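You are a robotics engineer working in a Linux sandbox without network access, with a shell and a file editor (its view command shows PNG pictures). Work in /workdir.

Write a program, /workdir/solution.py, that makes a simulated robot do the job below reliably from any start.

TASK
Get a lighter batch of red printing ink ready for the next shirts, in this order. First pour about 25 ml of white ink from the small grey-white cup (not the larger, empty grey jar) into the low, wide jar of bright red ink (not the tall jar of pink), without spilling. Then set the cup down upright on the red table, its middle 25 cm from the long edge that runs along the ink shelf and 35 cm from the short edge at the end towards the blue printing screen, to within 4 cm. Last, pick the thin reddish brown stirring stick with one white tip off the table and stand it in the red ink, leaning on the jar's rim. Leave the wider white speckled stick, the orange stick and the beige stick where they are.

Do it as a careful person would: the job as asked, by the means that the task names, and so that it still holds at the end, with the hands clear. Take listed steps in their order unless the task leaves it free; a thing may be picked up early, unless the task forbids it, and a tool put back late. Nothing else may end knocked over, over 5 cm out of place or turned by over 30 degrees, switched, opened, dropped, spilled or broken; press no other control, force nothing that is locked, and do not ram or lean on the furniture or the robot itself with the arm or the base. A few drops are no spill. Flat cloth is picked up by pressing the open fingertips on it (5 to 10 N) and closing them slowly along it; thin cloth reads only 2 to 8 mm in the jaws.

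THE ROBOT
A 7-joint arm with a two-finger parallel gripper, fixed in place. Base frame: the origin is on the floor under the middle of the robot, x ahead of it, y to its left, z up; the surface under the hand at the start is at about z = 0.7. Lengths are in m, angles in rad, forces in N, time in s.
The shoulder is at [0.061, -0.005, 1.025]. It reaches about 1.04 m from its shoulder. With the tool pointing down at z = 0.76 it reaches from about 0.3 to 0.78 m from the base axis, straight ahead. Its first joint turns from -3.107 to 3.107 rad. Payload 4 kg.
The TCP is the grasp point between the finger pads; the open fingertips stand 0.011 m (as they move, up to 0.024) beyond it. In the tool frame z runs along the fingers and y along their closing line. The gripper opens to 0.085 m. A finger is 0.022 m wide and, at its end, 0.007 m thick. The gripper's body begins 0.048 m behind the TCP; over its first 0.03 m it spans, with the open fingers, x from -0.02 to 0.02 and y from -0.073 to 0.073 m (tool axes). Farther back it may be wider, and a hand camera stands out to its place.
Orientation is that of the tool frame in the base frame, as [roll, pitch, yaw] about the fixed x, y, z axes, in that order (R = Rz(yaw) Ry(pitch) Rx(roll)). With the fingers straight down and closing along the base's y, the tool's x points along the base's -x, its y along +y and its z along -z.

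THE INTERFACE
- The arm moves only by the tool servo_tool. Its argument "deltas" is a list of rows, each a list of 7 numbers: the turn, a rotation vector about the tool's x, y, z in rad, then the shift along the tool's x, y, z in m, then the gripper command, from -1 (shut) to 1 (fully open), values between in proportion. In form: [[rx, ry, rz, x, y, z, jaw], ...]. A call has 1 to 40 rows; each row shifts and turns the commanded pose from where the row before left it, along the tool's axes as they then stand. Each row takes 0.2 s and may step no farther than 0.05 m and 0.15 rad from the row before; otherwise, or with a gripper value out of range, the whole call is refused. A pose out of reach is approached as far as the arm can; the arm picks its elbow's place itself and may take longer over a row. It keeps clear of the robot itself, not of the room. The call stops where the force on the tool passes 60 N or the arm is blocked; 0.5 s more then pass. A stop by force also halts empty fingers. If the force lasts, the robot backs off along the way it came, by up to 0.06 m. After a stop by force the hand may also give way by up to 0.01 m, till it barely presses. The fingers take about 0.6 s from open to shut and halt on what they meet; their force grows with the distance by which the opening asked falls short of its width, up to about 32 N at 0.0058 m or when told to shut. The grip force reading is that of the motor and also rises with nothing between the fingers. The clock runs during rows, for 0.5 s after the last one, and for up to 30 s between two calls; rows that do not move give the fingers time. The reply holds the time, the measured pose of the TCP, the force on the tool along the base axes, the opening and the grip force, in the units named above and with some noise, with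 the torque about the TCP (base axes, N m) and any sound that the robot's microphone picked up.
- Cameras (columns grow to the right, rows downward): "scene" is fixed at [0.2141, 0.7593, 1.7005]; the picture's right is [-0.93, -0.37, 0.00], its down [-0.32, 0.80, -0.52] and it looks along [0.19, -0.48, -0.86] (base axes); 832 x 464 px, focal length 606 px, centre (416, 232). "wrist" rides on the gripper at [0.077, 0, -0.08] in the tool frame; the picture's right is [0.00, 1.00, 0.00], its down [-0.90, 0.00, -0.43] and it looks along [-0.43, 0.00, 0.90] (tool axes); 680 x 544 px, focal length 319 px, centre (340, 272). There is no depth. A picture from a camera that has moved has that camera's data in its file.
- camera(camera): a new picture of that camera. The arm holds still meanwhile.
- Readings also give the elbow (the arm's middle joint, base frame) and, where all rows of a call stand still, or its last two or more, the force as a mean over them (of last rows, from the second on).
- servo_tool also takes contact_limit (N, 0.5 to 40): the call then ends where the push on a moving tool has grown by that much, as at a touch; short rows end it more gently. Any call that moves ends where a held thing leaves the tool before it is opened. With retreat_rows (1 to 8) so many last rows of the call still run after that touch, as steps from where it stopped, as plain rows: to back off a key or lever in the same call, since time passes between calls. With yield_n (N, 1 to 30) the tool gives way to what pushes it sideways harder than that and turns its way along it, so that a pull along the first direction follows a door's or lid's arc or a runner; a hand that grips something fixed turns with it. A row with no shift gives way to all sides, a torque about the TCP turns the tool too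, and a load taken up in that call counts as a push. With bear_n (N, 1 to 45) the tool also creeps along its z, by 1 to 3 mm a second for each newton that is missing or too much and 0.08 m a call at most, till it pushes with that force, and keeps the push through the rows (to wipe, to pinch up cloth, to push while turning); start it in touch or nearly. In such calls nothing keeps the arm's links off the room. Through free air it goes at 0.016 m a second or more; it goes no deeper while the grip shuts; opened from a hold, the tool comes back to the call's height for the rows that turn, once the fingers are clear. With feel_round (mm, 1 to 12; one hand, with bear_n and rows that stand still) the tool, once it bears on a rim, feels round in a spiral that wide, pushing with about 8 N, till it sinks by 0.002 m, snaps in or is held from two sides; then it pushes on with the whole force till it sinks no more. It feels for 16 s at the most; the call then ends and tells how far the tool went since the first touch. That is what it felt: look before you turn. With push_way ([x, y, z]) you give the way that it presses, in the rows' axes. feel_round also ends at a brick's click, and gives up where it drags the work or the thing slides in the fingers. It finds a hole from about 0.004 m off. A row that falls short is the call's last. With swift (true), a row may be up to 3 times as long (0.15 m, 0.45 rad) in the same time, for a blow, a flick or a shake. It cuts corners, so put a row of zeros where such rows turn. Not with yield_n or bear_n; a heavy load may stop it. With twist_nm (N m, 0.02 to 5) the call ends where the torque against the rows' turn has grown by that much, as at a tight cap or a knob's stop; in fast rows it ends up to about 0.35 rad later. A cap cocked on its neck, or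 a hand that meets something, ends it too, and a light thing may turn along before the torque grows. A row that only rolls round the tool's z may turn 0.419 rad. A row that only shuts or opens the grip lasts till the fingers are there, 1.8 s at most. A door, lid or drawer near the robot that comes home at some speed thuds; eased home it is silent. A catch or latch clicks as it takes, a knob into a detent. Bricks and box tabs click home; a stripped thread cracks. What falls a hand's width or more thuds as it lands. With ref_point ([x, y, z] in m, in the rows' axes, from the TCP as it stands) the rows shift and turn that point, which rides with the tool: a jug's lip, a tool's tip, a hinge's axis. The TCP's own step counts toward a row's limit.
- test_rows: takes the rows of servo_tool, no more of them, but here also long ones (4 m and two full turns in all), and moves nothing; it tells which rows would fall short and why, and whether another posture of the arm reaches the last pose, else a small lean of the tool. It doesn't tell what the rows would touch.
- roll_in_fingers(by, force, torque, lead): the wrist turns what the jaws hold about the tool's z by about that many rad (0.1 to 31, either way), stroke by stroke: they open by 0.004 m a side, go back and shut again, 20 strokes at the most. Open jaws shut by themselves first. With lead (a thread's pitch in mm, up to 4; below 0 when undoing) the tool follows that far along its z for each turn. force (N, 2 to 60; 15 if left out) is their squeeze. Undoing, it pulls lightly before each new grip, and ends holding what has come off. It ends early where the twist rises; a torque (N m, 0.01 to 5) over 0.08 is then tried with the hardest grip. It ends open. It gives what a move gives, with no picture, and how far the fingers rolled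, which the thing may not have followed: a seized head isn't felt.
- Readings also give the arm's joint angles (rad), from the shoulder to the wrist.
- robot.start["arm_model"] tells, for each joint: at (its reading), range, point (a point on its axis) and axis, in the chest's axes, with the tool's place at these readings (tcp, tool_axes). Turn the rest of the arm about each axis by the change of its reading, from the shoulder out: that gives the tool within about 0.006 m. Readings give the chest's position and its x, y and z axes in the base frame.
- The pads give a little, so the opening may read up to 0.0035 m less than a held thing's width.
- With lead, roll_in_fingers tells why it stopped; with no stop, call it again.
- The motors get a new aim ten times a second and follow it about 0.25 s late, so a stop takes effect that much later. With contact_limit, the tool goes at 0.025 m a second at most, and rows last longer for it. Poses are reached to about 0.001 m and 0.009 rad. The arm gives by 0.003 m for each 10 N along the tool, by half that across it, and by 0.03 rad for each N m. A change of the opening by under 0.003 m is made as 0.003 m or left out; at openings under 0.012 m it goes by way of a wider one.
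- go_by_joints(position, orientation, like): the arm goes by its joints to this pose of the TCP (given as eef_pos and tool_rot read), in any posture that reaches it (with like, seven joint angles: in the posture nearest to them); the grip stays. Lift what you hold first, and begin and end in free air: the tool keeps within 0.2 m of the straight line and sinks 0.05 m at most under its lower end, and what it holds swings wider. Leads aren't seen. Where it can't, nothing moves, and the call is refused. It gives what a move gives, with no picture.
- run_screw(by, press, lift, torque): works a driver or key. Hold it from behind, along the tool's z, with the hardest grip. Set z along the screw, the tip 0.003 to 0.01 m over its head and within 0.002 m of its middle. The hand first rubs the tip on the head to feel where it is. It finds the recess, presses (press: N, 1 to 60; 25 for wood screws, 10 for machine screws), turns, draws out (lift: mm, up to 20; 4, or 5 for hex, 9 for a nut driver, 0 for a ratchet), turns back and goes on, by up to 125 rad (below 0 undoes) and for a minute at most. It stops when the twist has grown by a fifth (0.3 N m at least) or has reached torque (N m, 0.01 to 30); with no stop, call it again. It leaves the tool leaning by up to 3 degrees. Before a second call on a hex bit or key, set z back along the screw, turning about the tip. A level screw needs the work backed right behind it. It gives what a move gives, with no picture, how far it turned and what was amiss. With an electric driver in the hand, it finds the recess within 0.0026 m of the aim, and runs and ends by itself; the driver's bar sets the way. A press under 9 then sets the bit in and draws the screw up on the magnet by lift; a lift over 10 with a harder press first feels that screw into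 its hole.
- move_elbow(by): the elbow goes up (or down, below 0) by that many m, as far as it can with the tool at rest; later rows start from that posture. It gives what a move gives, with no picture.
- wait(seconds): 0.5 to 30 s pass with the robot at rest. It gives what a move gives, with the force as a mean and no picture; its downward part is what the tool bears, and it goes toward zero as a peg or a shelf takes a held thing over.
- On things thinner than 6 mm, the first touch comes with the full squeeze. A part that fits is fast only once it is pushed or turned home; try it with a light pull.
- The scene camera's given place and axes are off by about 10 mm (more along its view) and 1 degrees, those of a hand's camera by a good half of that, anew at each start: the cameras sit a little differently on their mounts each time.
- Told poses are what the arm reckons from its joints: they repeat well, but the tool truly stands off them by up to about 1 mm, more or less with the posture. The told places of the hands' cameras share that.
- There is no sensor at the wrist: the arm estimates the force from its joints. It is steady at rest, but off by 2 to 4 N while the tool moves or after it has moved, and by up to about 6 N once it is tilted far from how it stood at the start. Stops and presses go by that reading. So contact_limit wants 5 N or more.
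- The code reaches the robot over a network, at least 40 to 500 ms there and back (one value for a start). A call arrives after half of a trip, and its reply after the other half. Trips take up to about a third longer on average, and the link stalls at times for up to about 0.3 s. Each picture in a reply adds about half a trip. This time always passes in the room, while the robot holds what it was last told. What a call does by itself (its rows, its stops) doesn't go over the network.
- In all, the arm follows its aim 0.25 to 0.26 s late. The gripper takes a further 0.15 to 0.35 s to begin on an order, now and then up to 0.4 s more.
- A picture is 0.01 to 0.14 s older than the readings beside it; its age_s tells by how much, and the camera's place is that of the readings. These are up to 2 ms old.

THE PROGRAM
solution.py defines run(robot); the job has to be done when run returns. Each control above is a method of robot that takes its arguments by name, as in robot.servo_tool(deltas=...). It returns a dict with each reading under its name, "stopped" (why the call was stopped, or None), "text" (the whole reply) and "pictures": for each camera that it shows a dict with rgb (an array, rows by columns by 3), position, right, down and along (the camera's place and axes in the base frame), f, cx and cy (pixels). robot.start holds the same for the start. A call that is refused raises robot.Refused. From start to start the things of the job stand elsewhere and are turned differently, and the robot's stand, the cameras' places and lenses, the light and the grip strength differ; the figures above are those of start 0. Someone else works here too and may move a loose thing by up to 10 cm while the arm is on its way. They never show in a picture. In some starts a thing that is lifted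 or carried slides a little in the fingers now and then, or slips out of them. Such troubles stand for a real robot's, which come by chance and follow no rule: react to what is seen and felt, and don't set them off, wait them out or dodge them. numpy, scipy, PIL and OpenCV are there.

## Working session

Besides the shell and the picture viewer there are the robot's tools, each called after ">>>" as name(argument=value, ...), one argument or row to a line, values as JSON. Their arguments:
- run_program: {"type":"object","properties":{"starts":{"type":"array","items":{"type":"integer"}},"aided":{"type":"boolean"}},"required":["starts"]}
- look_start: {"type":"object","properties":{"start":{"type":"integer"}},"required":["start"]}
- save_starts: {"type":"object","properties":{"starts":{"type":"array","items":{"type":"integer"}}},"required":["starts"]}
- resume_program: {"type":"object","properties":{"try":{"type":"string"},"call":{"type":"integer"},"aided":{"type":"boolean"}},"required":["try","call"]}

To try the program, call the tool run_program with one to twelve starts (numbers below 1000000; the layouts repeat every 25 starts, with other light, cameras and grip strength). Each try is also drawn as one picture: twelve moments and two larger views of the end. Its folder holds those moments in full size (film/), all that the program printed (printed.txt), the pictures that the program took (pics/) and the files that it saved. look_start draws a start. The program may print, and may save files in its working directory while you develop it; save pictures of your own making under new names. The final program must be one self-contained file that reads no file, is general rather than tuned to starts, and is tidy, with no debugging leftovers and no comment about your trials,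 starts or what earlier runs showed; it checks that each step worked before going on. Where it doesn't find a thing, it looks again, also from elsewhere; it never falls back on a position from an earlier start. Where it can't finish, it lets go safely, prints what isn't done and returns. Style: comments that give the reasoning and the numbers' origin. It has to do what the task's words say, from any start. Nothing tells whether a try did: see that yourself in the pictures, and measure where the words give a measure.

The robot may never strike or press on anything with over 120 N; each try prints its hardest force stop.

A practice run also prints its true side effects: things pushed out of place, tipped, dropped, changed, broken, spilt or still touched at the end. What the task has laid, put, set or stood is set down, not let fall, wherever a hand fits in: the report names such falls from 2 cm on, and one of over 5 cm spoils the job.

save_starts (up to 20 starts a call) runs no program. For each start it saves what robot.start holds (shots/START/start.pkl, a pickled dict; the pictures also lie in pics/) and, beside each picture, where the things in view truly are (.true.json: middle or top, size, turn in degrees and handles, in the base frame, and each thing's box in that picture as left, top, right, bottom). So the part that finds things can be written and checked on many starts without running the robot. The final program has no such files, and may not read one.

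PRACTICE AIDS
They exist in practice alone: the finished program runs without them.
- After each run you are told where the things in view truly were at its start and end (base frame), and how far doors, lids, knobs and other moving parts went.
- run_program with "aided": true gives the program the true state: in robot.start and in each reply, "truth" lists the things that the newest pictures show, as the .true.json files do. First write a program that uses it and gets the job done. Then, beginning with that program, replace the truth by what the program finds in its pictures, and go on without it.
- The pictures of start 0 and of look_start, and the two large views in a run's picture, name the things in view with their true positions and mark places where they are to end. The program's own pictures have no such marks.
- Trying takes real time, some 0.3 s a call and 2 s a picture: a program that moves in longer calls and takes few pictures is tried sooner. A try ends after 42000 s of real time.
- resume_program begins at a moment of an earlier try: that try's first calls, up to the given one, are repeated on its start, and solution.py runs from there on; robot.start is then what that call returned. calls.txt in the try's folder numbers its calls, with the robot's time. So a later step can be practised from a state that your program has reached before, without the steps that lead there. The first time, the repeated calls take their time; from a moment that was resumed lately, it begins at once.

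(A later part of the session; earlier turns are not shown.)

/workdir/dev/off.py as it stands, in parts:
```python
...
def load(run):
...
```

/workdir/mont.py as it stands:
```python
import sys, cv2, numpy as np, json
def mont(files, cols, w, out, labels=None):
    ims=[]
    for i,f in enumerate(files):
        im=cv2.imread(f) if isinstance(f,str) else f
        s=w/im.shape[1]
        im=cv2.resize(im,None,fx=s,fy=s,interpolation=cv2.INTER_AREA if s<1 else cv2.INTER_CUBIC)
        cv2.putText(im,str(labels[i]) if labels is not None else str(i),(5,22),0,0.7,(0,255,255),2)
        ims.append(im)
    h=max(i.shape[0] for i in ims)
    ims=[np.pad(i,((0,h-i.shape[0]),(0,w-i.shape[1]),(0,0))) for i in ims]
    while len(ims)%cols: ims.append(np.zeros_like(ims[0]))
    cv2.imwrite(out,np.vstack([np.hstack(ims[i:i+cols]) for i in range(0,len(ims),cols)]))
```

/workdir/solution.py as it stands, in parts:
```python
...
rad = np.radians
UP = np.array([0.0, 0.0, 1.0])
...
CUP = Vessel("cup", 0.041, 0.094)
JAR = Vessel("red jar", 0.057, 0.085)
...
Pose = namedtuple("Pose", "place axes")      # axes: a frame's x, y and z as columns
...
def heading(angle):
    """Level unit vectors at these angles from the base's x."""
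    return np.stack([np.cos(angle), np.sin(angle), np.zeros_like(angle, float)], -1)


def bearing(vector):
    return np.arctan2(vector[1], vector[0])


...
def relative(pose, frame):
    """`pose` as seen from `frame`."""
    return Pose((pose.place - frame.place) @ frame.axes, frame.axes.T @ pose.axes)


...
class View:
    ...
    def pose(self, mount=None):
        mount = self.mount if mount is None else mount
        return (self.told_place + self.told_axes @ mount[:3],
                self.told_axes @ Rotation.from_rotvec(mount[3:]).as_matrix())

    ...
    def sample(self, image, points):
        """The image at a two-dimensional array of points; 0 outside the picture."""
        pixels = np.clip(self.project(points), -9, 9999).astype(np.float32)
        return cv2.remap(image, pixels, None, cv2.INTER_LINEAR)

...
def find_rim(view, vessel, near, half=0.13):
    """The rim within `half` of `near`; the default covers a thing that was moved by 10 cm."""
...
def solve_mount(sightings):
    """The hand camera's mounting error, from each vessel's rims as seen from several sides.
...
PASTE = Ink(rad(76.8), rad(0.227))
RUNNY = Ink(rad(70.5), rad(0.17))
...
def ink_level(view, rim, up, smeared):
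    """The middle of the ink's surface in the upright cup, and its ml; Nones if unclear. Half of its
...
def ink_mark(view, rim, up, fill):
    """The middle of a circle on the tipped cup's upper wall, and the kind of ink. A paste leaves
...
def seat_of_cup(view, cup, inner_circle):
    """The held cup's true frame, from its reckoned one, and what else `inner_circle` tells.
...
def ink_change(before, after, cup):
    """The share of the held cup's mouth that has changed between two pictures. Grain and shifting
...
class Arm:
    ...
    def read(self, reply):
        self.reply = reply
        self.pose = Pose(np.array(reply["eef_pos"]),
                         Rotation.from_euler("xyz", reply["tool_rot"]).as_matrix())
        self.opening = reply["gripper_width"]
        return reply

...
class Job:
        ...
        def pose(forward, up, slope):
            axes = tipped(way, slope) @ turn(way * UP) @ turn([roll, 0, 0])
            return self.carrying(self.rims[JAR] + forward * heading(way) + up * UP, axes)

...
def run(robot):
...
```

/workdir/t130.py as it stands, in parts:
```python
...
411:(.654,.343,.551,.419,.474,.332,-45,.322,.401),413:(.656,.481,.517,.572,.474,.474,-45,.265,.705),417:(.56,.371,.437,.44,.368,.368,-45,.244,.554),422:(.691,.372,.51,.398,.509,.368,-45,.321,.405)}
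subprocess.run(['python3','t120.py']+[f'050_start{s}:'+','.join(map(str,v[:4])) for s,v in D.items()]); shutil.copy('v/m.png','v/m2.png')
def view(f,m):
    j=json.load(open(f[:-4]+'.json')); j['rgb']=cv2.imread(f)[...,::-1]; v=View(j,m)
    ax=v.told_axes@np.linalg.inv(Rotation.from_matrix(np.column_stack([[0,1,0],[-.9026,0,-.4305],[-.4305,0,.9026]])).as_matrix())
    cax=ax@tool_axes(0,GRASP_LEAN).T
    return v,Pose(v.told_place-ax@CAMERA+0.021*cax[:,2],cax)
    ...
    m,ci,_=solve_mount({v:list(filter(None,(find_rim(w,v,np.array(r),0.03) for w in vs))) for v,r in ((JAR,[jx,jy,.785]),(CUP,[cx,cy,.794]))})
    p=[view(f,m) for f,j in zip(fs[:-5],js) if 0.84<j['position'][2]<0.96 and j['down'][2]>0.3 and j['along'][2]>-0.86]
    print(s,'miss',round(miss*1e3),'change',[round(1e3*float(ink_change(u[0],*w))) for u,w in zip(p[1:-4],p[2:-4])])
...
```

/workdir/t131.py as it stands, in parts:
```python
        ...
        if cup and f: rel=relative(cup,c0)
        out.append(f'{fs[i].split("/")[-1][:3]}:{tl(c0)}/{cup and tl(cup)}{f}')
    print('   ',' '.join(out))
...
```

>>> run_program(
  starts=[500,502,505,508,513,514,515,518,521,523],
)

```text
start 500: the program ran to its end; ended at 213 s after 118 calls; force stops 0; side effects: none; picture: runs/054_start500/film.png
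truly, at the start (base frame, m): white mixing cup middle [0.32, 0.492, 0.747], turned 142.0 degrees; red ink jar middle [0.452, 0.381, 0.743], turned 81.0 degrees; folding table top [0.474, 0.262, 0.7], turned -45.0 degrees; stirring stick middle [0.546, 0.037, 0.702], turned -45.0 degrees; red jar top [0.452, 0.381, 0.704], turned 81.0 degrees; sponge middle [0.168, 0.359, 0.718]; paper sheet middle [0.186, 0.359, 0.7], its own corners [[0.096, 0.279, 0.7], [0.246, 0.255, 0.7], [0.275, 0.439, 0.7], [0.125, 0.462, 0.7]], 100% lying open; empty grey jar middle [0.338, 0.642, 0.766], turned -45.0 degrees; open mixing tub middle [0.081, 0.541, 0.748], turned -45.0 degrees; pink jar middle [0.54, 0.549, 0.778], turned -45.0 degrees; stirring stick middle [0.637, 0.507, 0.811], turned 179.0 degrees
truly, at the end (base frame, m): white mixing cup middle [0.646, 0.279, 0.747], turned 119.0 degrees; red ink jar middle [0.452, 0.381, 0.743], turned 81.0 degrees; folding table top [0.474, 0.262, 0.7], turned -45.0 degrees; stirring stick middle [0.416, 0.391, 0.776], turned -111.0 degrees; red jar top [0.452, 0.381, 0.704], turned 81.0 degrees; pink jar middle [0.54, 0.549, 0.778], turned -45.0 degrees; stirring stick middle [0.637, 0.507, 0.811], turned 179.0 degrees; green jar middle [0.636, 0.491, 0.78], turned -45.0 degrees; sponge middle [0.168, 0.359, 0.718]; paper sheet middle [0.186, 0.359, 0.7], its own corners [[0.096, 0.279, 0.7], [0.246, 0.255, 0.7], [0.275, 0.439, 0.7], [0.125, 0.462, 0.7]], 100% lying open; empty grey jar middle [0.338, 0.642, 0.766], turned -45.0 degrees; blue jar middle [0.737, 0.448, 0.778], turned -45.0 degrees; stirring stick middle [0.775, 0.342, 0.757], turned -86.0 degrees
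truly, parts that move: sprayer trigger turns from 0 (shut) to 20 (open) degrees: -0 at the start, -0 to -0 on the way, -0 at the end

start 502: the program ran to its end; ended at 197 s after 120 calls; force stops 0; side effects: none; picture: runs/054_start502/film.png
truly, at the start (base frame, m): white mixing cup middle [0.414, 0.419, 0.747], turned 52.0 degrees; red ink jar middle [0.624, 0.405, 0.743], turned -70.0 degrees; folding table top [0.58, 0.297, 0.7], turned -45.0 degrees; stirring stick middle [0.652, 0.072, 0.702], turned -45.0 degrees
truly, at the end (base frame, m): white mixing cup middle [0.757, 0.301, 0.747], turned 28.0 degrees; red ink jar middle [0.624, 0.405, 0.743], turned -70.0 degrees; folding table top [0.58, 0.297, 0.7], turned -45.0 degrees; stirring stick middle [0.645, 0.374, 0.776], turned 32.0 degrees; red jar top [0.624, 0.405, 0.704], turned -70.0 degrees; stirring stick middle [0.743, 0.542, 0.811], turned 179.0 degrees; green jar middle [0.742, 0.526, 0.78], turned -45.0 degrees; pink jar middle [0.646, 0.584, 0.778], turned -45.0 degrees; blue jar middle [0.844, 0.483, 0.778], turned -45.0 degrees; stirring stick middle [0.881, 0.377, 0.757], turned -86.0 degrees; empty grey jar middle [0.444, 0.677, 0.766], turned -45.0 degrees; paper sheet middle [0.292, 0.394, 0.7], its own corners [[0.202, 0.314, 0.7], [0.353, 0.29, 0.7], [0.382, 0.474, 0.7], [0.232, 0.498, 0.7]], 100% lying open; sponge middle [0.274, 0.394, 0.718]; yellow mixing cup middle [0.924, 0.381, 0.729], turned -45.0 degrees; oil pouch middle [0.915, 0.162, 0.802], turned -45.0 degrees

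start 505: the program ran to its end; ended at 332 s after 191 calls; force stops 0; side effects: none; picture: runs/054_start505/film.png
truly, at the start (base frame, m): white mixing cup middle [0.268, 0.329, 0.747], turned -146.0 degrees; red ink jar middle [0.447, 0.422, 0.743], turned 35.0 degrees; folding table top [0.403, 0.333, 0.7], turned -45.0 degrees; stirring stick middle [0.475, 0.108, 0.702], turned -45.0 degrees; sponge middle [0.097, 0.429, 0.718]; paper sheet middle [0.115, 0.429, 0.7], its own corners [[0.026, 0.349, 0.7], [0.176, 0.326, 0.7], [0.205, 0.509, 0.7], [0.055, 0.533, 0.7]], 100% lying open; open mixing tub middle [0.01, 0.612, 0.748], turned -45.0 degrees; flat stick middle [-0.074, 0.588, 0.702], turned 46.0 degrees; empty grey jar middle [0.267, 0.713, 0.766], turned -45.0 degrees
truly, at the end (base frame, m): white mixing cup middle [0.584, 0.34, 0.747], turned -105.0 degrees; red ink jar middle [0.447, 0.422, 0.743], turned 35.0 degrees; folding table top [0.403, 0.333, 0.7], turned -45.0 degrees; stirring stick middle [0.417, 0.445, 0.776], turned -127.0 degrees; red jar top [0.447, 0.422, 0.704], turned 35.0 degrees; stirring stick middle [0.566, 0.577, 0.811], turned 179.0 degrees; green jar middle [0.565, 0.562, 0.78], turned -45.0 degrees; pink jar middle [0.469, 0.62, 0.778], turned -45.0 degrees; blue jar middle [0.667, 0.519, 0.778], turned -45.0 degrees; stirring stick middle [0.704, 0.413, 0.757], turned -86.0 degrees; yellow mixing cup middle [0.747, 0.417, 0.729], turned -45.0 degrees; empty grey jar middle [0.267, 0.713, 0.766], turned -45.0 degrees; paper sheet middle [0.115, 0.429, 0.7], its own corners [[0.026, 0.349, 0.7], [0.176, 0.326, 0.7], [0.205, 0.509, 0.7], [0.055, 0.533, 0.7]], 100% lying open; sponge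 middle [0.097, 0.429, 0.718]; oil pouch middle [0.739, 0.198, 0.802], turned -45.0 degrees
Setback: the stick is not where it was.
Setback: the arm did not get there (stopped in row 8: the held thing left the tool; the commanded pose is now the measured one).
Setback: the arm did not get there (stopped in row 5: the held thing left the tool; the commanded pose is now the measured one).
Setback: the arm did not get there (stopped in row 9: the held thing left the tool; the commanded pose is now the measured one).

start 508: the program ran to its end; ended at 223 s after 135 calls; force stops 0; side effects: none; picture: runs/054_start508/film.png
truly, at the start (base frame, m): white mixing cup middle [0.365, 0.2, 0.747], turned -40.0 degrees; red ink jar middle [0.498, 0.359, 0.743], turned 22.0 degrees; folding table top [0.474, 0.262, 0.7], turned -45.0 degrees; stirring stick middle [0.546, 0.037, 0.702], turned -45.0 degrees
truly, at the end (base frame, m): white mixing cup middle [0.644, 0.279, 0.747], turned 15.0 degrees; red ink jar middle [0.499, 0.358, 0.743], turned 23.0 degrees; folding table top [0.474, 0.262, 0.7], turned -45.0 degrees; stirring stick middle [0.469, 0.381, 0.776], turned -125.0 degrees; red jar top [0.499, 0.358, 0.704], turned 23.0 degrees; stirring stick middle [0.637, 0.507, 0.811], turned 179.0 degrees; pink jar middle [0.54, 0.549, 0.778], turned -45.0 degrees; green jar middle [0.636, 0.491, 0.78], turned -45.0 degrees; blue jar middle [0.737, 0.448, 0.778], turned -45.0 degrees; stirring stick middle [0.775, 0.342, 0.757], turned -86.0 degrees; empty grey jar middle [0.338, 0.642, 0.766], turned -45.0 degrees; paper sheet middle [0.186, 0.359, 0.7], its own corners [[0.096, 0.279, 0.7], [0.246, 0.255, 0.7], [0.275, 0.439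, 0.7], [0.125, 0.462, 0.7]], 100% lying open; sponge middle [0.168, 0.359, 0.718]; yellow mixing cup middle [0.818, 0.346, 0.729], turned -45.0 degrees
Setback: the stick is not where it was.

start 513: the program ran to its end; ended at 267 s after 135 calls; force stops 0; side effects: none; picture: runs/054_start513/film.png
truly, at the start (base frame, m): white mixing cup middle [0.265, 0.705, 0.747], turned 54.0 degrees; red ink jar middle [0.518, 0.571, 0.743], turned 76.0 degrees; folding table top [0.474, 0.474, 0.7], turned -45.0 degrees; stirring stick middle [0.546, 0.249, 0.702], turned -45.0 degrees; red jar top [0.518, 0.571, 0.704], turned 76.0 degrees; sponge middle [0.168, 0.571, 0.718]; paper sheet middle [0.186, 0.571, 0.7], its own corners [[0.096, 0.491, 0.7], [0.246, 0.467, 0.7], [0.276, 0.651, 0.7], [0.125, 0.674, 0.7]], 100% lying open
truly, at the end (base frame, m): white mixing cup middle [0.654, 0.478, 0.747], turned 37.0 degrees; red ink jar middle [0.518, 0.571, 0.743], turned 76.0 degrees; folding table top [0.474, 0.474, 0.7], turned -45.0 degrees; stirring stick middle [0.486, 0.593, 0.776], turned -122.0 degrees; red jar top [0.518, 0.571, 0.704], turned 76.0 degrees; stirring stick middle [0.637, 0.718, 0.811], turned 179.0 degrees; green jar middle [0.636, 0.703, 0.78], turned -45.0 degrees; pink jar middle [0.54, 0.761, 0.778], turned -45.0 degrees; blue jar middle [0.738, 0.66, 0.778], turned -45.0 degrees; stirring stick middle [0.775, 0.554, 0.757], turned -86.0 degrees; empty grey jar middle [0.338, 0.854, 0.766], turned -45.0 degrees; yellow mixing cup middle [0.818, 0.558, 0.729], turned -45.0 degrees; paper sheet middle [0.186, 0.571, 0.7], its own corners [[0.096, 0.491, 0.7], [0.246, 0.467, 0.7], [0.276, 0.651, 0.7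], [0.125, 0.674, 0.7]], 100% lying open; sponge middle [0.168, 0.571, 0.718]; oil pouch middle [0.809, 0.339, 0.802], turned -45.0 degrees
truly, parts that move: sprayer trigger turns from 0 (shut) to 20 (open) degrees: -0 at the start, -0 to -0 on the way, -0 at the end
Setback: the arm did not get there (stopped in row 5: the held thing left the tool; the commanded pose is now the measured one).

start 514: the program ran to its end; ended at 222 s after 133 calls; force stops 0; side effects: none; picture: runs/054_start514/film.png
truly, at the start (base frame, m): white mixing cup middle [0.529, 0.577, 0.747], turned 54.0 degrees; red ink jar middle [0.591, 0.467, 0.743], turned 44.0 degrees; folding table top [0.544, 0.403, 0.7], turned -45.0 degrees; stirring stick middle [0.617, 0.179, 0.702], turned -45.0 degrees; red jar top [0.591, 0.467, 0.704], turned 44.0 degrees
truly, at the end (base frame, m): white mixing cup middle [0.729, 0.418, 0.747], turned 66.0 degrees; red ink jar middle [0.591, 0.467, 0.743], turned 44.0 degrees; folding table top [0.544, 0.403, 0.7], turned -45.0 degrees; stirring stick middle [0.567, 0.497, 0.776], turned -142.0 degrees; red jar top [0.591, 0.467, 0.704], turned 44.0 degrees; stirring stick middle [0.707, 0.648, 0.811], turned 179.0 degrees; green jar middle [0.707, 0.632, 0.78], turned -45.0 degrees; pink jar middle [0.611, 0.69, 0.778], turned -45.0 degrees; blue jar middle [0.808, 0.589, 0.778], turned -45.0 degrees; stirring stick middle [0.846, 0.484, 0.757], turned -86.0 degrees; oil pouch middle [0.88, 0.269, 0.802], turned -45.0 degrees; yellow mixing cup middle [0.889, 0.488, 0.729], turned -45.0 degrees; paper sheet middle [0.256, 0.5, 0.7], its own corners [[0.167, 0.42, 0.7], [0.317, 0.396, 0.7], [0.346, 0.58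, 0.7], [0.196, 0.604, 0.7]], 100% lying open; sponge middle [0.238, 0.5, 0.718]; empty grey jar middle [0.408, 0.784, 0.766], turned -45.0 degrees
Setback: the stick is not where it was.

start 515: the program ran to its end; ended at 215 s after 120 calls; force stops 0; side effects: none; picture: runs/054_start515/film.png
truly, at the start (base frame, m): white mixing cup middle [0.366, 0.366, 0.747], turned -26.0 degrees; red ink jar middle [0.47, 0.543, 0.743], turned 123.0 degrees; folding table top [0.474, 0.403, 0.7], turned -45.0 degrees; stirring stick middle [0.546, 0.179, 0.702], turned -45.0 degrees; sponge middle [0.168, 0.5, 0.718]; paper sheet middle [0.186, 0.5, 0.7], its own corners [[0.096, 0.42, 0.7], [0.246, 0.396, 0.7], [0.276, 0.58, 0.7], [0.125, 0.604, 0.7]], 100% lying open
truly, at the end (base frame, m): white mixing cup middle [0.659, 0.413, 0.747], turned -13.0 degrees; red ink jar middle [0.47, 0.543, 0.743], turned 123.0 degrees; folding table top [0.474, 0.403, 0.7], turned -45.0 degrees; stirring stick middle [0.434, 0.555, 0.776], turned -107.0 degrees; red jar top [0.47, 0.543, 0.704], turned 123.0 degrees; stirring stick middle [0.637, 0.648, 0.811], turned 179.0 degrees; pink jar middle [0.54, 0.69, 0.778], turned -45.0 degrees; green jar middle [0.636, 0.632, 0.78], turned -45.0 degrees; empty grey jar middle [0.338, 0.783, 0.766], turned -45.0 degrees; blue jar middle [0.738, 0.589, 0.778], turned -45.0 degrees; sponge middle [0.168, 0.5, 0.718]; paper sheet middle [0.186, 0.5, 0.7], its own corners [[0.096, 0.42, 0.7], [0.246, 0.396, 0.7], [0.276, 0.58, 0.7], [0.125, 0.604, 0.7]], 100% lying open; stirring stick middle [0.775, 0.483, 0.757], turned -86.0 degrees

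start 518: the program ran to its end; ended at 275 s after 133 calls; force stops 0; side effects: none; picture: runs/054_start518/film.png
truly, at the start (base frame, m): white mixing cup middle [0.366, 0.482, 0.747], turned -125.0 degrees; red ink jar middle [0.57, 0.341, 0.743], turned -50.0 degrees; folding table top [0.544, 0.262, 0.7], turned -45.0 degrees; stirring stick middle [0.617, 0.037, 0.702], turned -45.0 degrees; red jar top [0.57, 0.341, 0.704], turned -50.0 degrees; sponge middle [0.238, 0.358, 0.718]
truly, at the end (base frame, m): white mixing cup middle [0.728, 0.268, 0.747], turned -157.0 degrees; red ink jar middle [0.571, 0.339, 0.743], turned -50.0 degrees; folding table top [0.544, 0.262, 0.7], turned -45.0 degrees; stirring stick middle [0.56, 0.376, 0.776], turned -155.0 degrees; red jar top [0.571, 0.339, 0.704], turned -50.0 degrees; stirring stick middle [0.708, 0.506, 0.811], turned 179.0 degrees; green jar middle [0.707, 0.491, 0.78], turned -45.0 degrees; pink jar middle [0.611, 0.549, 0.778], turned -45.0 degrees; blue jar middle [0.808, 0.448, 0.778], turned -45.0 degrees; stirring stick middle [0.846, 0.342, 0.757], turned -86.0 degrees; paper sheet middle [0.257, 0.359, 0.7], its own corners [[0.167, 0.279, 0.7], [0.317, 0.255, 0.7], [0.346, 0.438, 0.7], [0.196, 0.462, 0.7]], 100% lying open; sponge middle [0.238, 0.358, 0.718]; empty grey jar middle [0.409, 0.642, 0.766], turned -45.0 degrees; yellow mixing cup middle [0.889, 0.346, 0.729], turned -45.0 degrees; oil pouch middle [0.88, 0.127, 0.802], turned -45.0 degrees
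truly, parts that move: sprayer trigger turns from 0 (shut) to 20 (open) degrees: -0 at the start, -0 to -0 on the way, -0 at the end
Setback: the stick is not where it was.

start 521: the program ran to its end; ended at 229 s after 129 calls; force stops 0; side effects: none; picture: runs/054_start521/film.png
truly, at the start (base frame, m): white mixing cup middle [0.513, 0.143, 0.747], turned -166.0 degrees; red ink jar middle [0.5, 0.0, 0.743], turned -90.0 degrees; folding table top [0.47, 0.0, 0.7], turned -90.0 degrees; stirring stick middle [0.362, -0.21, 0.702], turned -90.0 degrees; red jar top [0.5, 0.0, 0.704], turned -90.0 degrees; sponge middle [0.322, 0.285, 0.718]; empty grey jar middle [0.643, 0.365, 0.766], turned -90.0 degrees; open mixing tub middle [0.39, 0.475, 0.748], turned -90.0 degrees; paper sheet middle [0.335, 0.272, 0.7], its own corners [[0.215, 0.279, 0.7], [0.304, 0.156, 0.7], [0.455, 0.265, 0.7], [0.366, 0.388, 0.7]], 100% lying open; pink jar middle [0.72, 0.156, 0.778], turned -90.0 degrees; spray head middle [0.65, 0.61, 0.788], turned -90.0 degrees; flat stick middle [0.314, 0.518, 0.702], turned 1.0 degrees; stirring stick middle [0.758, 0.057, 0.811], turned 134.0 degrees; sprayer trigger middle [0.65, 0.641, 0.819], turned to -0.0 degrees (shut 0.0, open 20.0)
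truly, at the end (base frame, m): white mixing cup middle [0.617, -0.121, 0.747], turned -146.0 degrees; red ink jar middle [0.5, 0.0, 0.743], turned -90.0 degrees; stirring stick middle [0.462, 0.0, 0.776], turned -89.0 degrees; red jar top [0.5, 0.0, 0.704], turned -90.0 degrees; stirring stick middle [0.758, 0.057, 0.811], turned 134.0 degrees; green jar middle [0.747, 0.047, 0.78], turned -90.0 degrees; pink jar middle [0.72, 0.156, 0.778], turned -90.0 degrees; stirring stick middle [0.74, -0.156, 0.757], turned -131.0 degrees; blue jar middle [0.788, -0.055, 0.778], turned -90.0 degrees; paper sheet middle [0.335, 0.272, 0.7], its own corners [[0.215, 0.279, 0.7], [0.304, 0.156, 0.7], [0.455, 0.265, 0.7], [0.366, 0.388, 0.7]], 100% lying open; oil pouch middle [0.612, -0.333, 0.802], turned -90.0 degrees; sponge middle [0.322, 0.285, 0.718]; yellow mixing cup middle [0.773, -0.184, 0.729], turned -90.0 degrees
truly, parts that move: sprayer trigger turns from 0 (shut) to 20 (open) degrees: -0 at the start, -0 to -0 on the way, -0 at the end

start 523: the program ran to its end; ended at 281 s after 143 calls; force stops 0; side effects: none; picture: runs/054_start523/film.png
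truly, at the start (base frame, m): white mixing cup middle [0.479, 0.514, 0.747], turned -145.0 degrees; red ink jar middle [0.566, 0.424, 0.743], turned -45.0 degrees; folding table top [0.544, 0.403, 0.7], turned -45.0 degrees; stirring stick middle [0.617, 0.179, 0.702], turned -45.0 degrees; sponge middle [0.238, 0.5, 0.718]
truly, at the end (base frame, m): white mixing cup middle [0.722, 0.409, 0.747], turned -85.0 degrees; red ink jar middle [0.566, 0.424, 0.743], turned -45.0 degrees; folding table top [0.544, 0.403, 0.7], turned -45.0 degrees; stirring stick middle [0.533, 0.443, 0.776], turned -119.0 degrees; red jar top [0.566, 0.424, 0.704], turned -45.0 degrees; stirring stick middle [0.707, 0.648, 0.811], turned 179.0 degrees; green jar middle [0.707, 0.632, 0.78], turned -45.0 degrees; pink jar middle [0.611, 0.69, 0.778], turned -45.0 degrees; stirring stick middle [0.846, 0.484, 0.757], turned -86.0 degrees; blue jar middle [0.808, 0.589, 0.778], turned -45.0 degrees; paper sheet middle [0.256, 0.5, 0.7], its own corners [[0.167, 0.42, 0.7], [0.317, 0.396, 0.7], [0.346, 0.58, 0.7], [0.196, 0.604, 0.7]], 100% lying open; sponge middle [0.238, 0.5, 0.718]; oil pouch middle [0.88, 0.269, 0.802], turned -45.0 degrees
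Setback: the cup does not sit in the fingers as it should.
```

```bash
cd /workdir && cat > t140.py <<'EOF'
import glob,json,subprocess,shutil
exec(open('solution.py').read())
from mont import mont
src=open('t130.py').read(); exec(src[src.index('def view'):src.index('ims=[]')])
D={500:(.646,.279,.452,.381,.474,.262,-45,.32,.492),502:(.757,.301,.624,.405,.58,.297,-45,.414,.419),505:(.584,.34,.447,.422,.403,.333,-45,.268,.329),
508:(.644,.279,.498,.359,.474,.262,-45,.365,.2),513:(.654,.478,.518,.571,.474,.474,-45,.265,.705),514:(.729,.418,.591,.467,.544,.403,-45,.529,.577),
515:(.659,.413,.47,.543,.474,.403,-45,.366,.366),518:(.728,.268,.57,.341,.544,.262,-45,.366,.482),521:(.617,-.121,.5,0,.47,0,-90,.513,.143),523:(.722,.409,.566,.424,.544,.403,-45,.479,.514)}
subprocess.run(['python3','t120.py']+[f'054_start{s}:'+','.join(map(str,v[:4])) for s,v in D.items()]); shutil.copy('v/m.png','v/m2.png')
ims=[];lab=[]; tl=lambda p: round(float(np.degrees(np.arccos(min(1,p.axes[2,2])))),1)
for s,(x,y,jx,jy,tx,ty,a,cx,cy) in D.items():
    a=rad(a); o=np.array([x-tx,y-ty,0]); miss=np.hypot(o@heading(a)-.13,o@heading(a+np.pi/2)-.14)
    fs=sorted(glob.glob(f'runs/054_start{s}/pics/*_wrist.png')); js=[json.load(open(f[:-4]+'.json')) for f in fs]
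    vs=[view(f,np.zeros(6))[0] for f in fs[:12]]
    m,ci,_=solve_mount({v:list(filter(None,(find_rim(w,v,np.array(r),0.03) for w in vs))) for v,r in ((JAR,[jx,jy,.785]),(CUP,[cx,cy,.794]))})
    k=[i for i,j in enumerate(js[:-5]) if 0.84<j['position'][2]<0.96 and j['down'][2]>0.3 and j['along'][2]>-0.86]
    rel=None; fills=[]; out=[]; z=[]; fill=None
    for i in range(k[0]-4,k[-1]+7):
        v,c0=view(fs[i],m); c=c0 if rel is None else Pose(c0.place+c0.axes@rel.place,c0.axes@rel.axes)
        if i in k:
            cup,f=seat_of_cup(v,c,lambda *q: ink_mark(*q,fill)); out.append(f'{cup and tl(cup)}'+('P' if f is PASTE else 'R' if f is RUNNY else '?'))
            if cup and (not f or i>k[-5]): cup=Pose(cup.place,c.axes)
        else:
            cup,f=seat_of_cup(v,c,lambda *q: ink_level(*q,i>k[0])); fills.append(f and round(f)); fill=fill or f
        if cup: rel=relative(cup,c0)
        if i>=k[-1]: z.append(cup and round(float(rel.place[2]*1e3)))
    p=[view(fs[i],m) for i in k]
    print(s,'miss',round(miss*1e3),'fills',fills,'aim P/R',round(76.8+.227*(135-fill),1),round(70.5+.17*(135-fill),1),'slide',z)
    print('    ',' '.join(out),'change',[round(1e3*float(ink_change(u[0],*w))) for u,w in zip(p[1:-4],p[2:-4])])
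    row=[]
    for v,_ in (p[0],p[-1]):
        far=bearing(ci[JAR]-v.pose()[0]); pts=ci[JAR]+0.052*heading(far+rad(np.linspace(-70,70,100)))[None]-np.arange(0.022,0.057,0.0002)[:,None,None]*UP
        im=v.sample(v.rgb,pts); row.append(np.clip(im*255/np.percentile(im[...,0],98),0,255)[...,::-1].astype(np.uint8))
    ims+=[np.ascontiguousarray(p[q][0].rgb[:420,100:580,::-1].astype(np.uint8)) for q in (3,-5,-4)]+[np.hstack(row)]; lab+=[s]*4
    if s==523: f523=fs[k[-1]:k[-1]+12]
mont(ims,8,210,'v/m.png',lab)
sel=f523+sorted(glob.glob('runs/054_start505/pics/*_wrist.png'))[-15:-3]+sorted(glob.glob('runs/054_start513/pics/*_wrist.png'))[-9:-3]
mont([cv2.imread(f) for f in sel],6,230,'v/m3.png',[f[14:17]+' '+f[-13:-10] for f in sel])
EOF
python3 t140.py
```

```text
500 miss 21 fills [135, 135, 135, 135, None, None, None, None, None, None] aim P/R 76.7 70.4 slide [-1, -1, -1, -1, -1, -1, -1]
     54.9P 75.0P 76.8P 76.9P 76.3P 76.7P 76.8P 76.7P 64.5P 65.2R 64.6R 64.6R change [80, 56, 30, 23, 17, 15]
502 miss 14 fills [133, 133, 133, 133, None, None, None, None, None, None] aim P/R 77.2 70.8 slide [1, 1, 1, 1, 1, 1, 1]
     54.6P 75.9P 77.1P 77.0P 77.4P 76.9P 77.2P 77.4P 76.9P 64.8P 65.5? 65.1R 65.3R change [99, 69, 55, 39, 27, 24, 23]
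505 miss 10 fills [124, 124, 125, 125, None, None, None, None, None, None] aim P/R 79.3 72.4 slide [-2, -2, -3, -3, -9, -13, -13]
     54.7P 77.5P 78.7P 79.3P 78.3P 79.3P 78.7P 78.8P 67.1P 67.5R 66.7R 66.7R change [105, 73, 59, 32, 23, 20]
508 miss 23 fills [136, 136, 140, 140, None, None, None, None, None, None] aim P/R 76.6 70.4 slide [0, 0, 0, 0, 0, 0, 0]
     55.1P 75.0P 76.8P 76.5P 76.6P 76.5P 76.4P 76.7P 76.7P 64.3P 59.0P 64.5R 64.4R change [104, 57, 51, 27, 24, 19, 21]
513 miss 11 fills [118, 119, 118, 118, None, None, None, None, None, 96] aim P/R 80.6 73.3 slide [-2, -2, -2, -2, -2, -2, -2]
     55.1P 79.6P 81.0P 81.0P 80.5P 80.4P 80.9P 67.3P 68.7R 69.0R 68.5R change [122, 62, 41, 33, 21]
514 miss 10 fills [139, 139, 138, 138, None, None, 118, None, None, None] aim P/R 75.9 69.8 slide [-1, -1, -1, -1, -1, -2, -2]
     54.9P 74.0P 75.8P 75.4P 76.1P 75.4P 75.8P 75.8P 63.5P 64.0? 63.7R 63.6R change [90, 82, 59, 39, 32, 31]
515 miss 7 fills [112, 118, 106, 106, None, None, None, None, None, None] aim P/R 81.9 74.3 slide [-2, -3, -3, -3, -3, -9, -9]
     54.3P 79.0P 80.6P 79.9P 80.6P 80.0P 80.6P 80.0P 68.4P 63.3P 66.8R 65.6R change [142, 78, 48, 39, 30, 22]
518 miss 7 fills [125, 126, 124, 124, 104, 104, 104, 104, 104, 105] aim P/R 79.0 72.1 slide [-3, -3, -3, -3, -3, -3, -3]
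     55.3R 70.9R 72.3R 72.3R 72.2R 72.1R 60.4R 60.1R 60.5R 60.1R change [18, 10, 6, 1]
521 miss 11 fills [153, 153, 152, 152, None, None, None, None, None, None] aim P/R 72.8 67.5 slide [-2, -2, -13, -13, -13, -16, -16]
     53.9P 70.6P 72.7P 72.6P 72.6P 72.6P 72.7P 72.7P 72.7P 73.1P 72.3P 72.9P 60.6R 61.1R 56.2R 56.8R change [54, 2, 56, 67, 43, 24, 22, 18, 17, 13]
523 miss 13 fills [127, 127, 126, 126, None, None, None, None, None, None] aim P/R 78.7 71.9 slide [-5, -2, -2, -3, None, None, None]
     55.1? 55.0? 76.7? 78.9? 78.5? 78.7? 78.7? 79.0? 66.3? 66.5? 66.6? 66.8? change [284, 164, 53, 33, 25, 14]
```

View /workdir/v/m2.png

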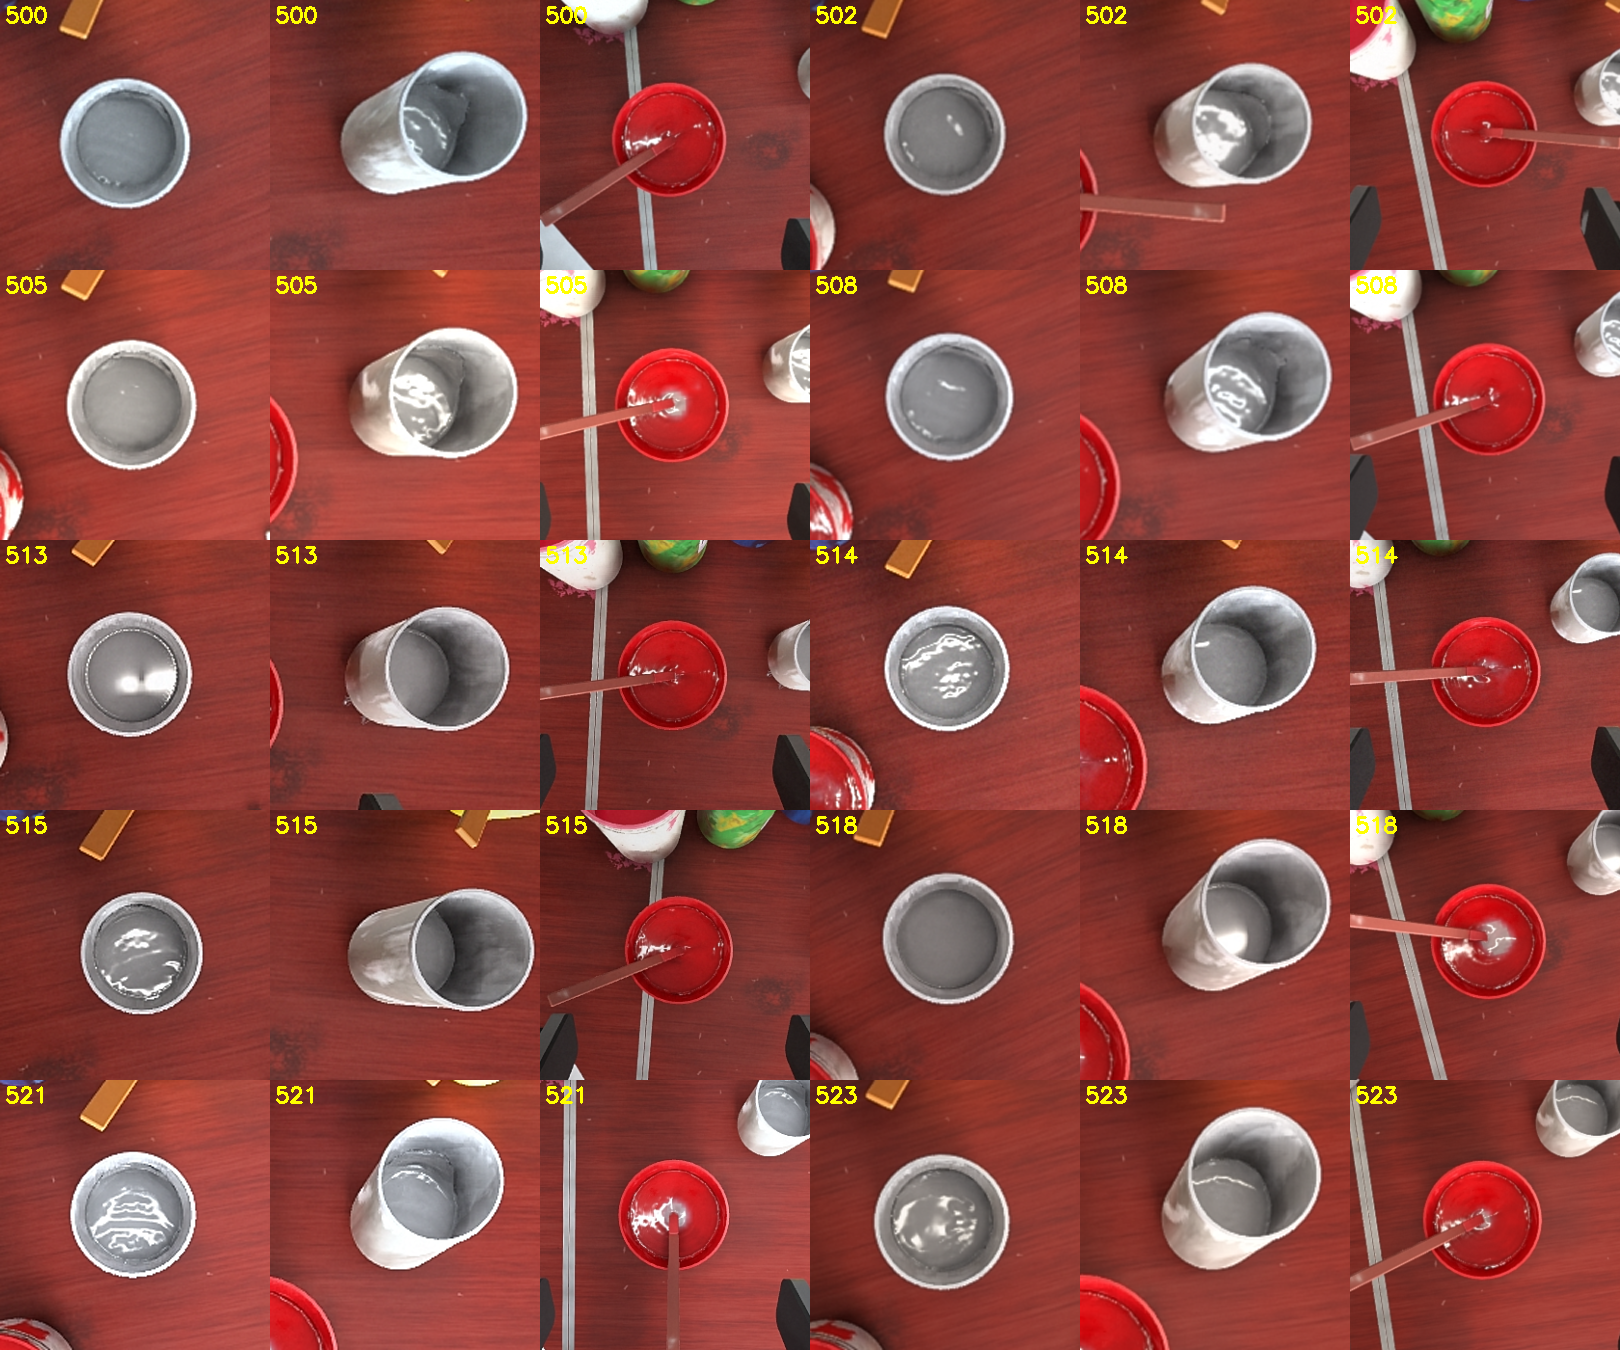

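View /workdir/v/m.png

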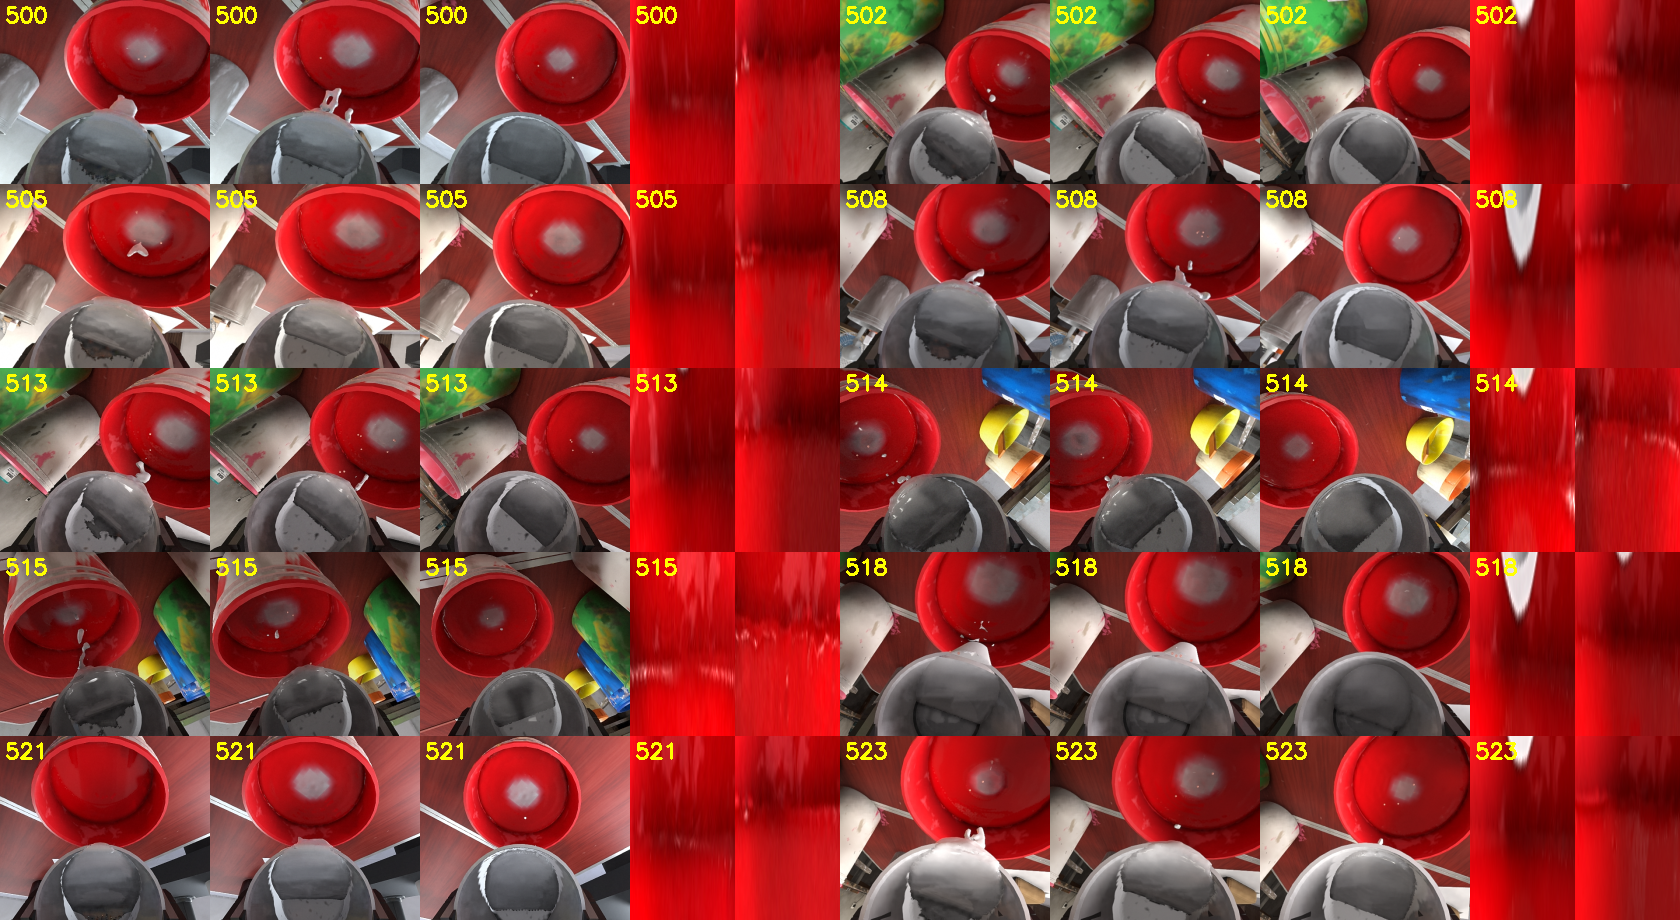

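View /workdir/v/m3.png

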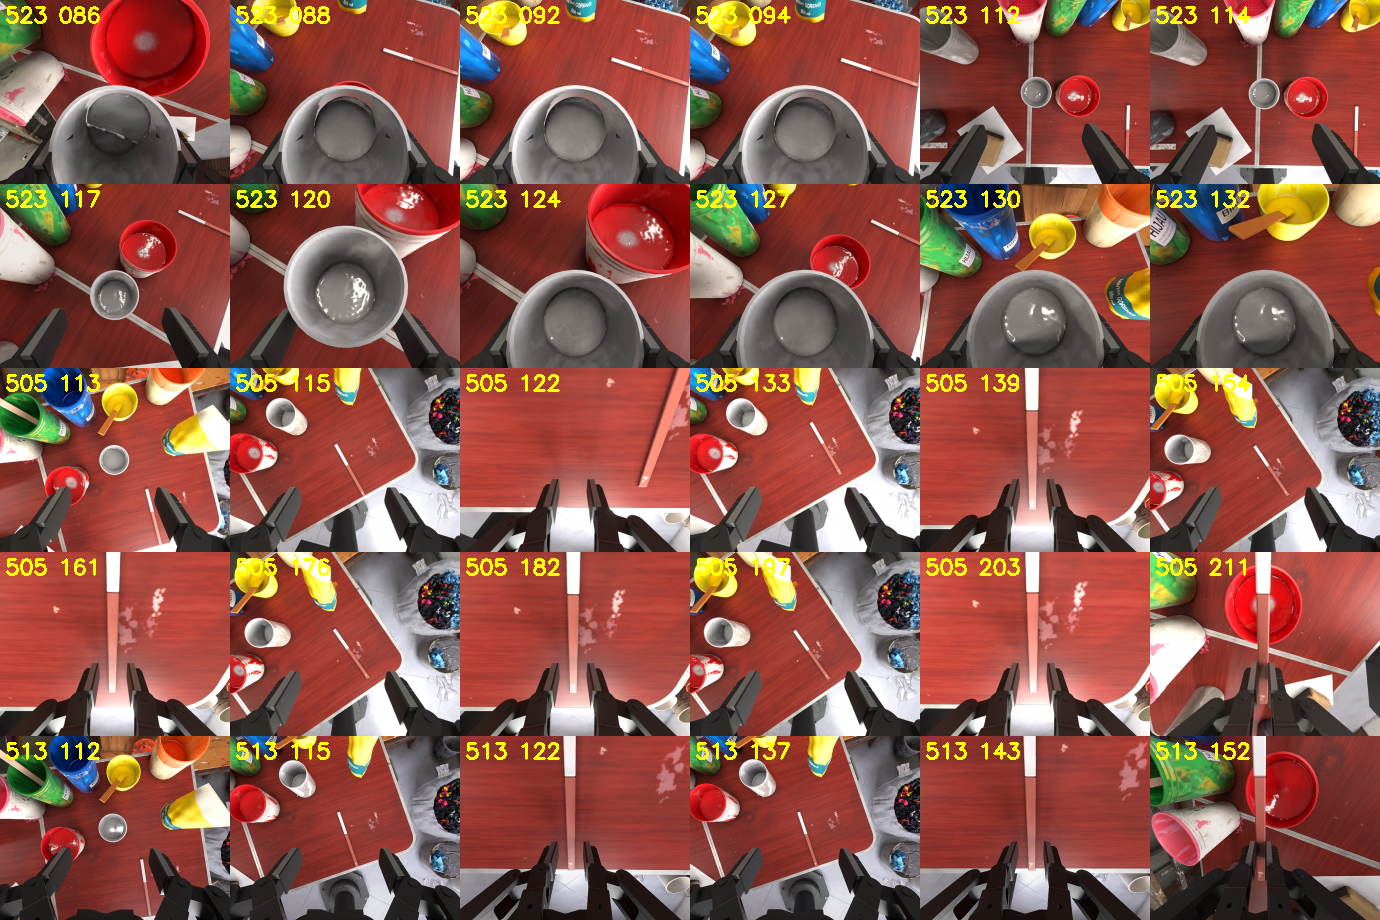

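```bash
cd /workdir && cmp solution.py runs/054_start500/solution.py && echo "same as tested" && python3 -c "import solution; print(callable(solution.run))" && grep -nE "^(import|from) " solution.py && grep -nE "open\(|pickle|truth|print\(" solution.py
```

```text
same as tested
True
7:from collections import namedtuple
8:from copy import copy
9:from functools import cached_property
11:import cv2
12:import numpy as np
13:from scipy import ndimage
14:from scipy.optimize import least_squares
15:from scipy.spatial.transform import Rotation
1475:                print(f"Setback: {reason}.")
1489:        print(f"Stopped: {trouble}. Not done: {', '.join(name for _, name in steps)}.")
```

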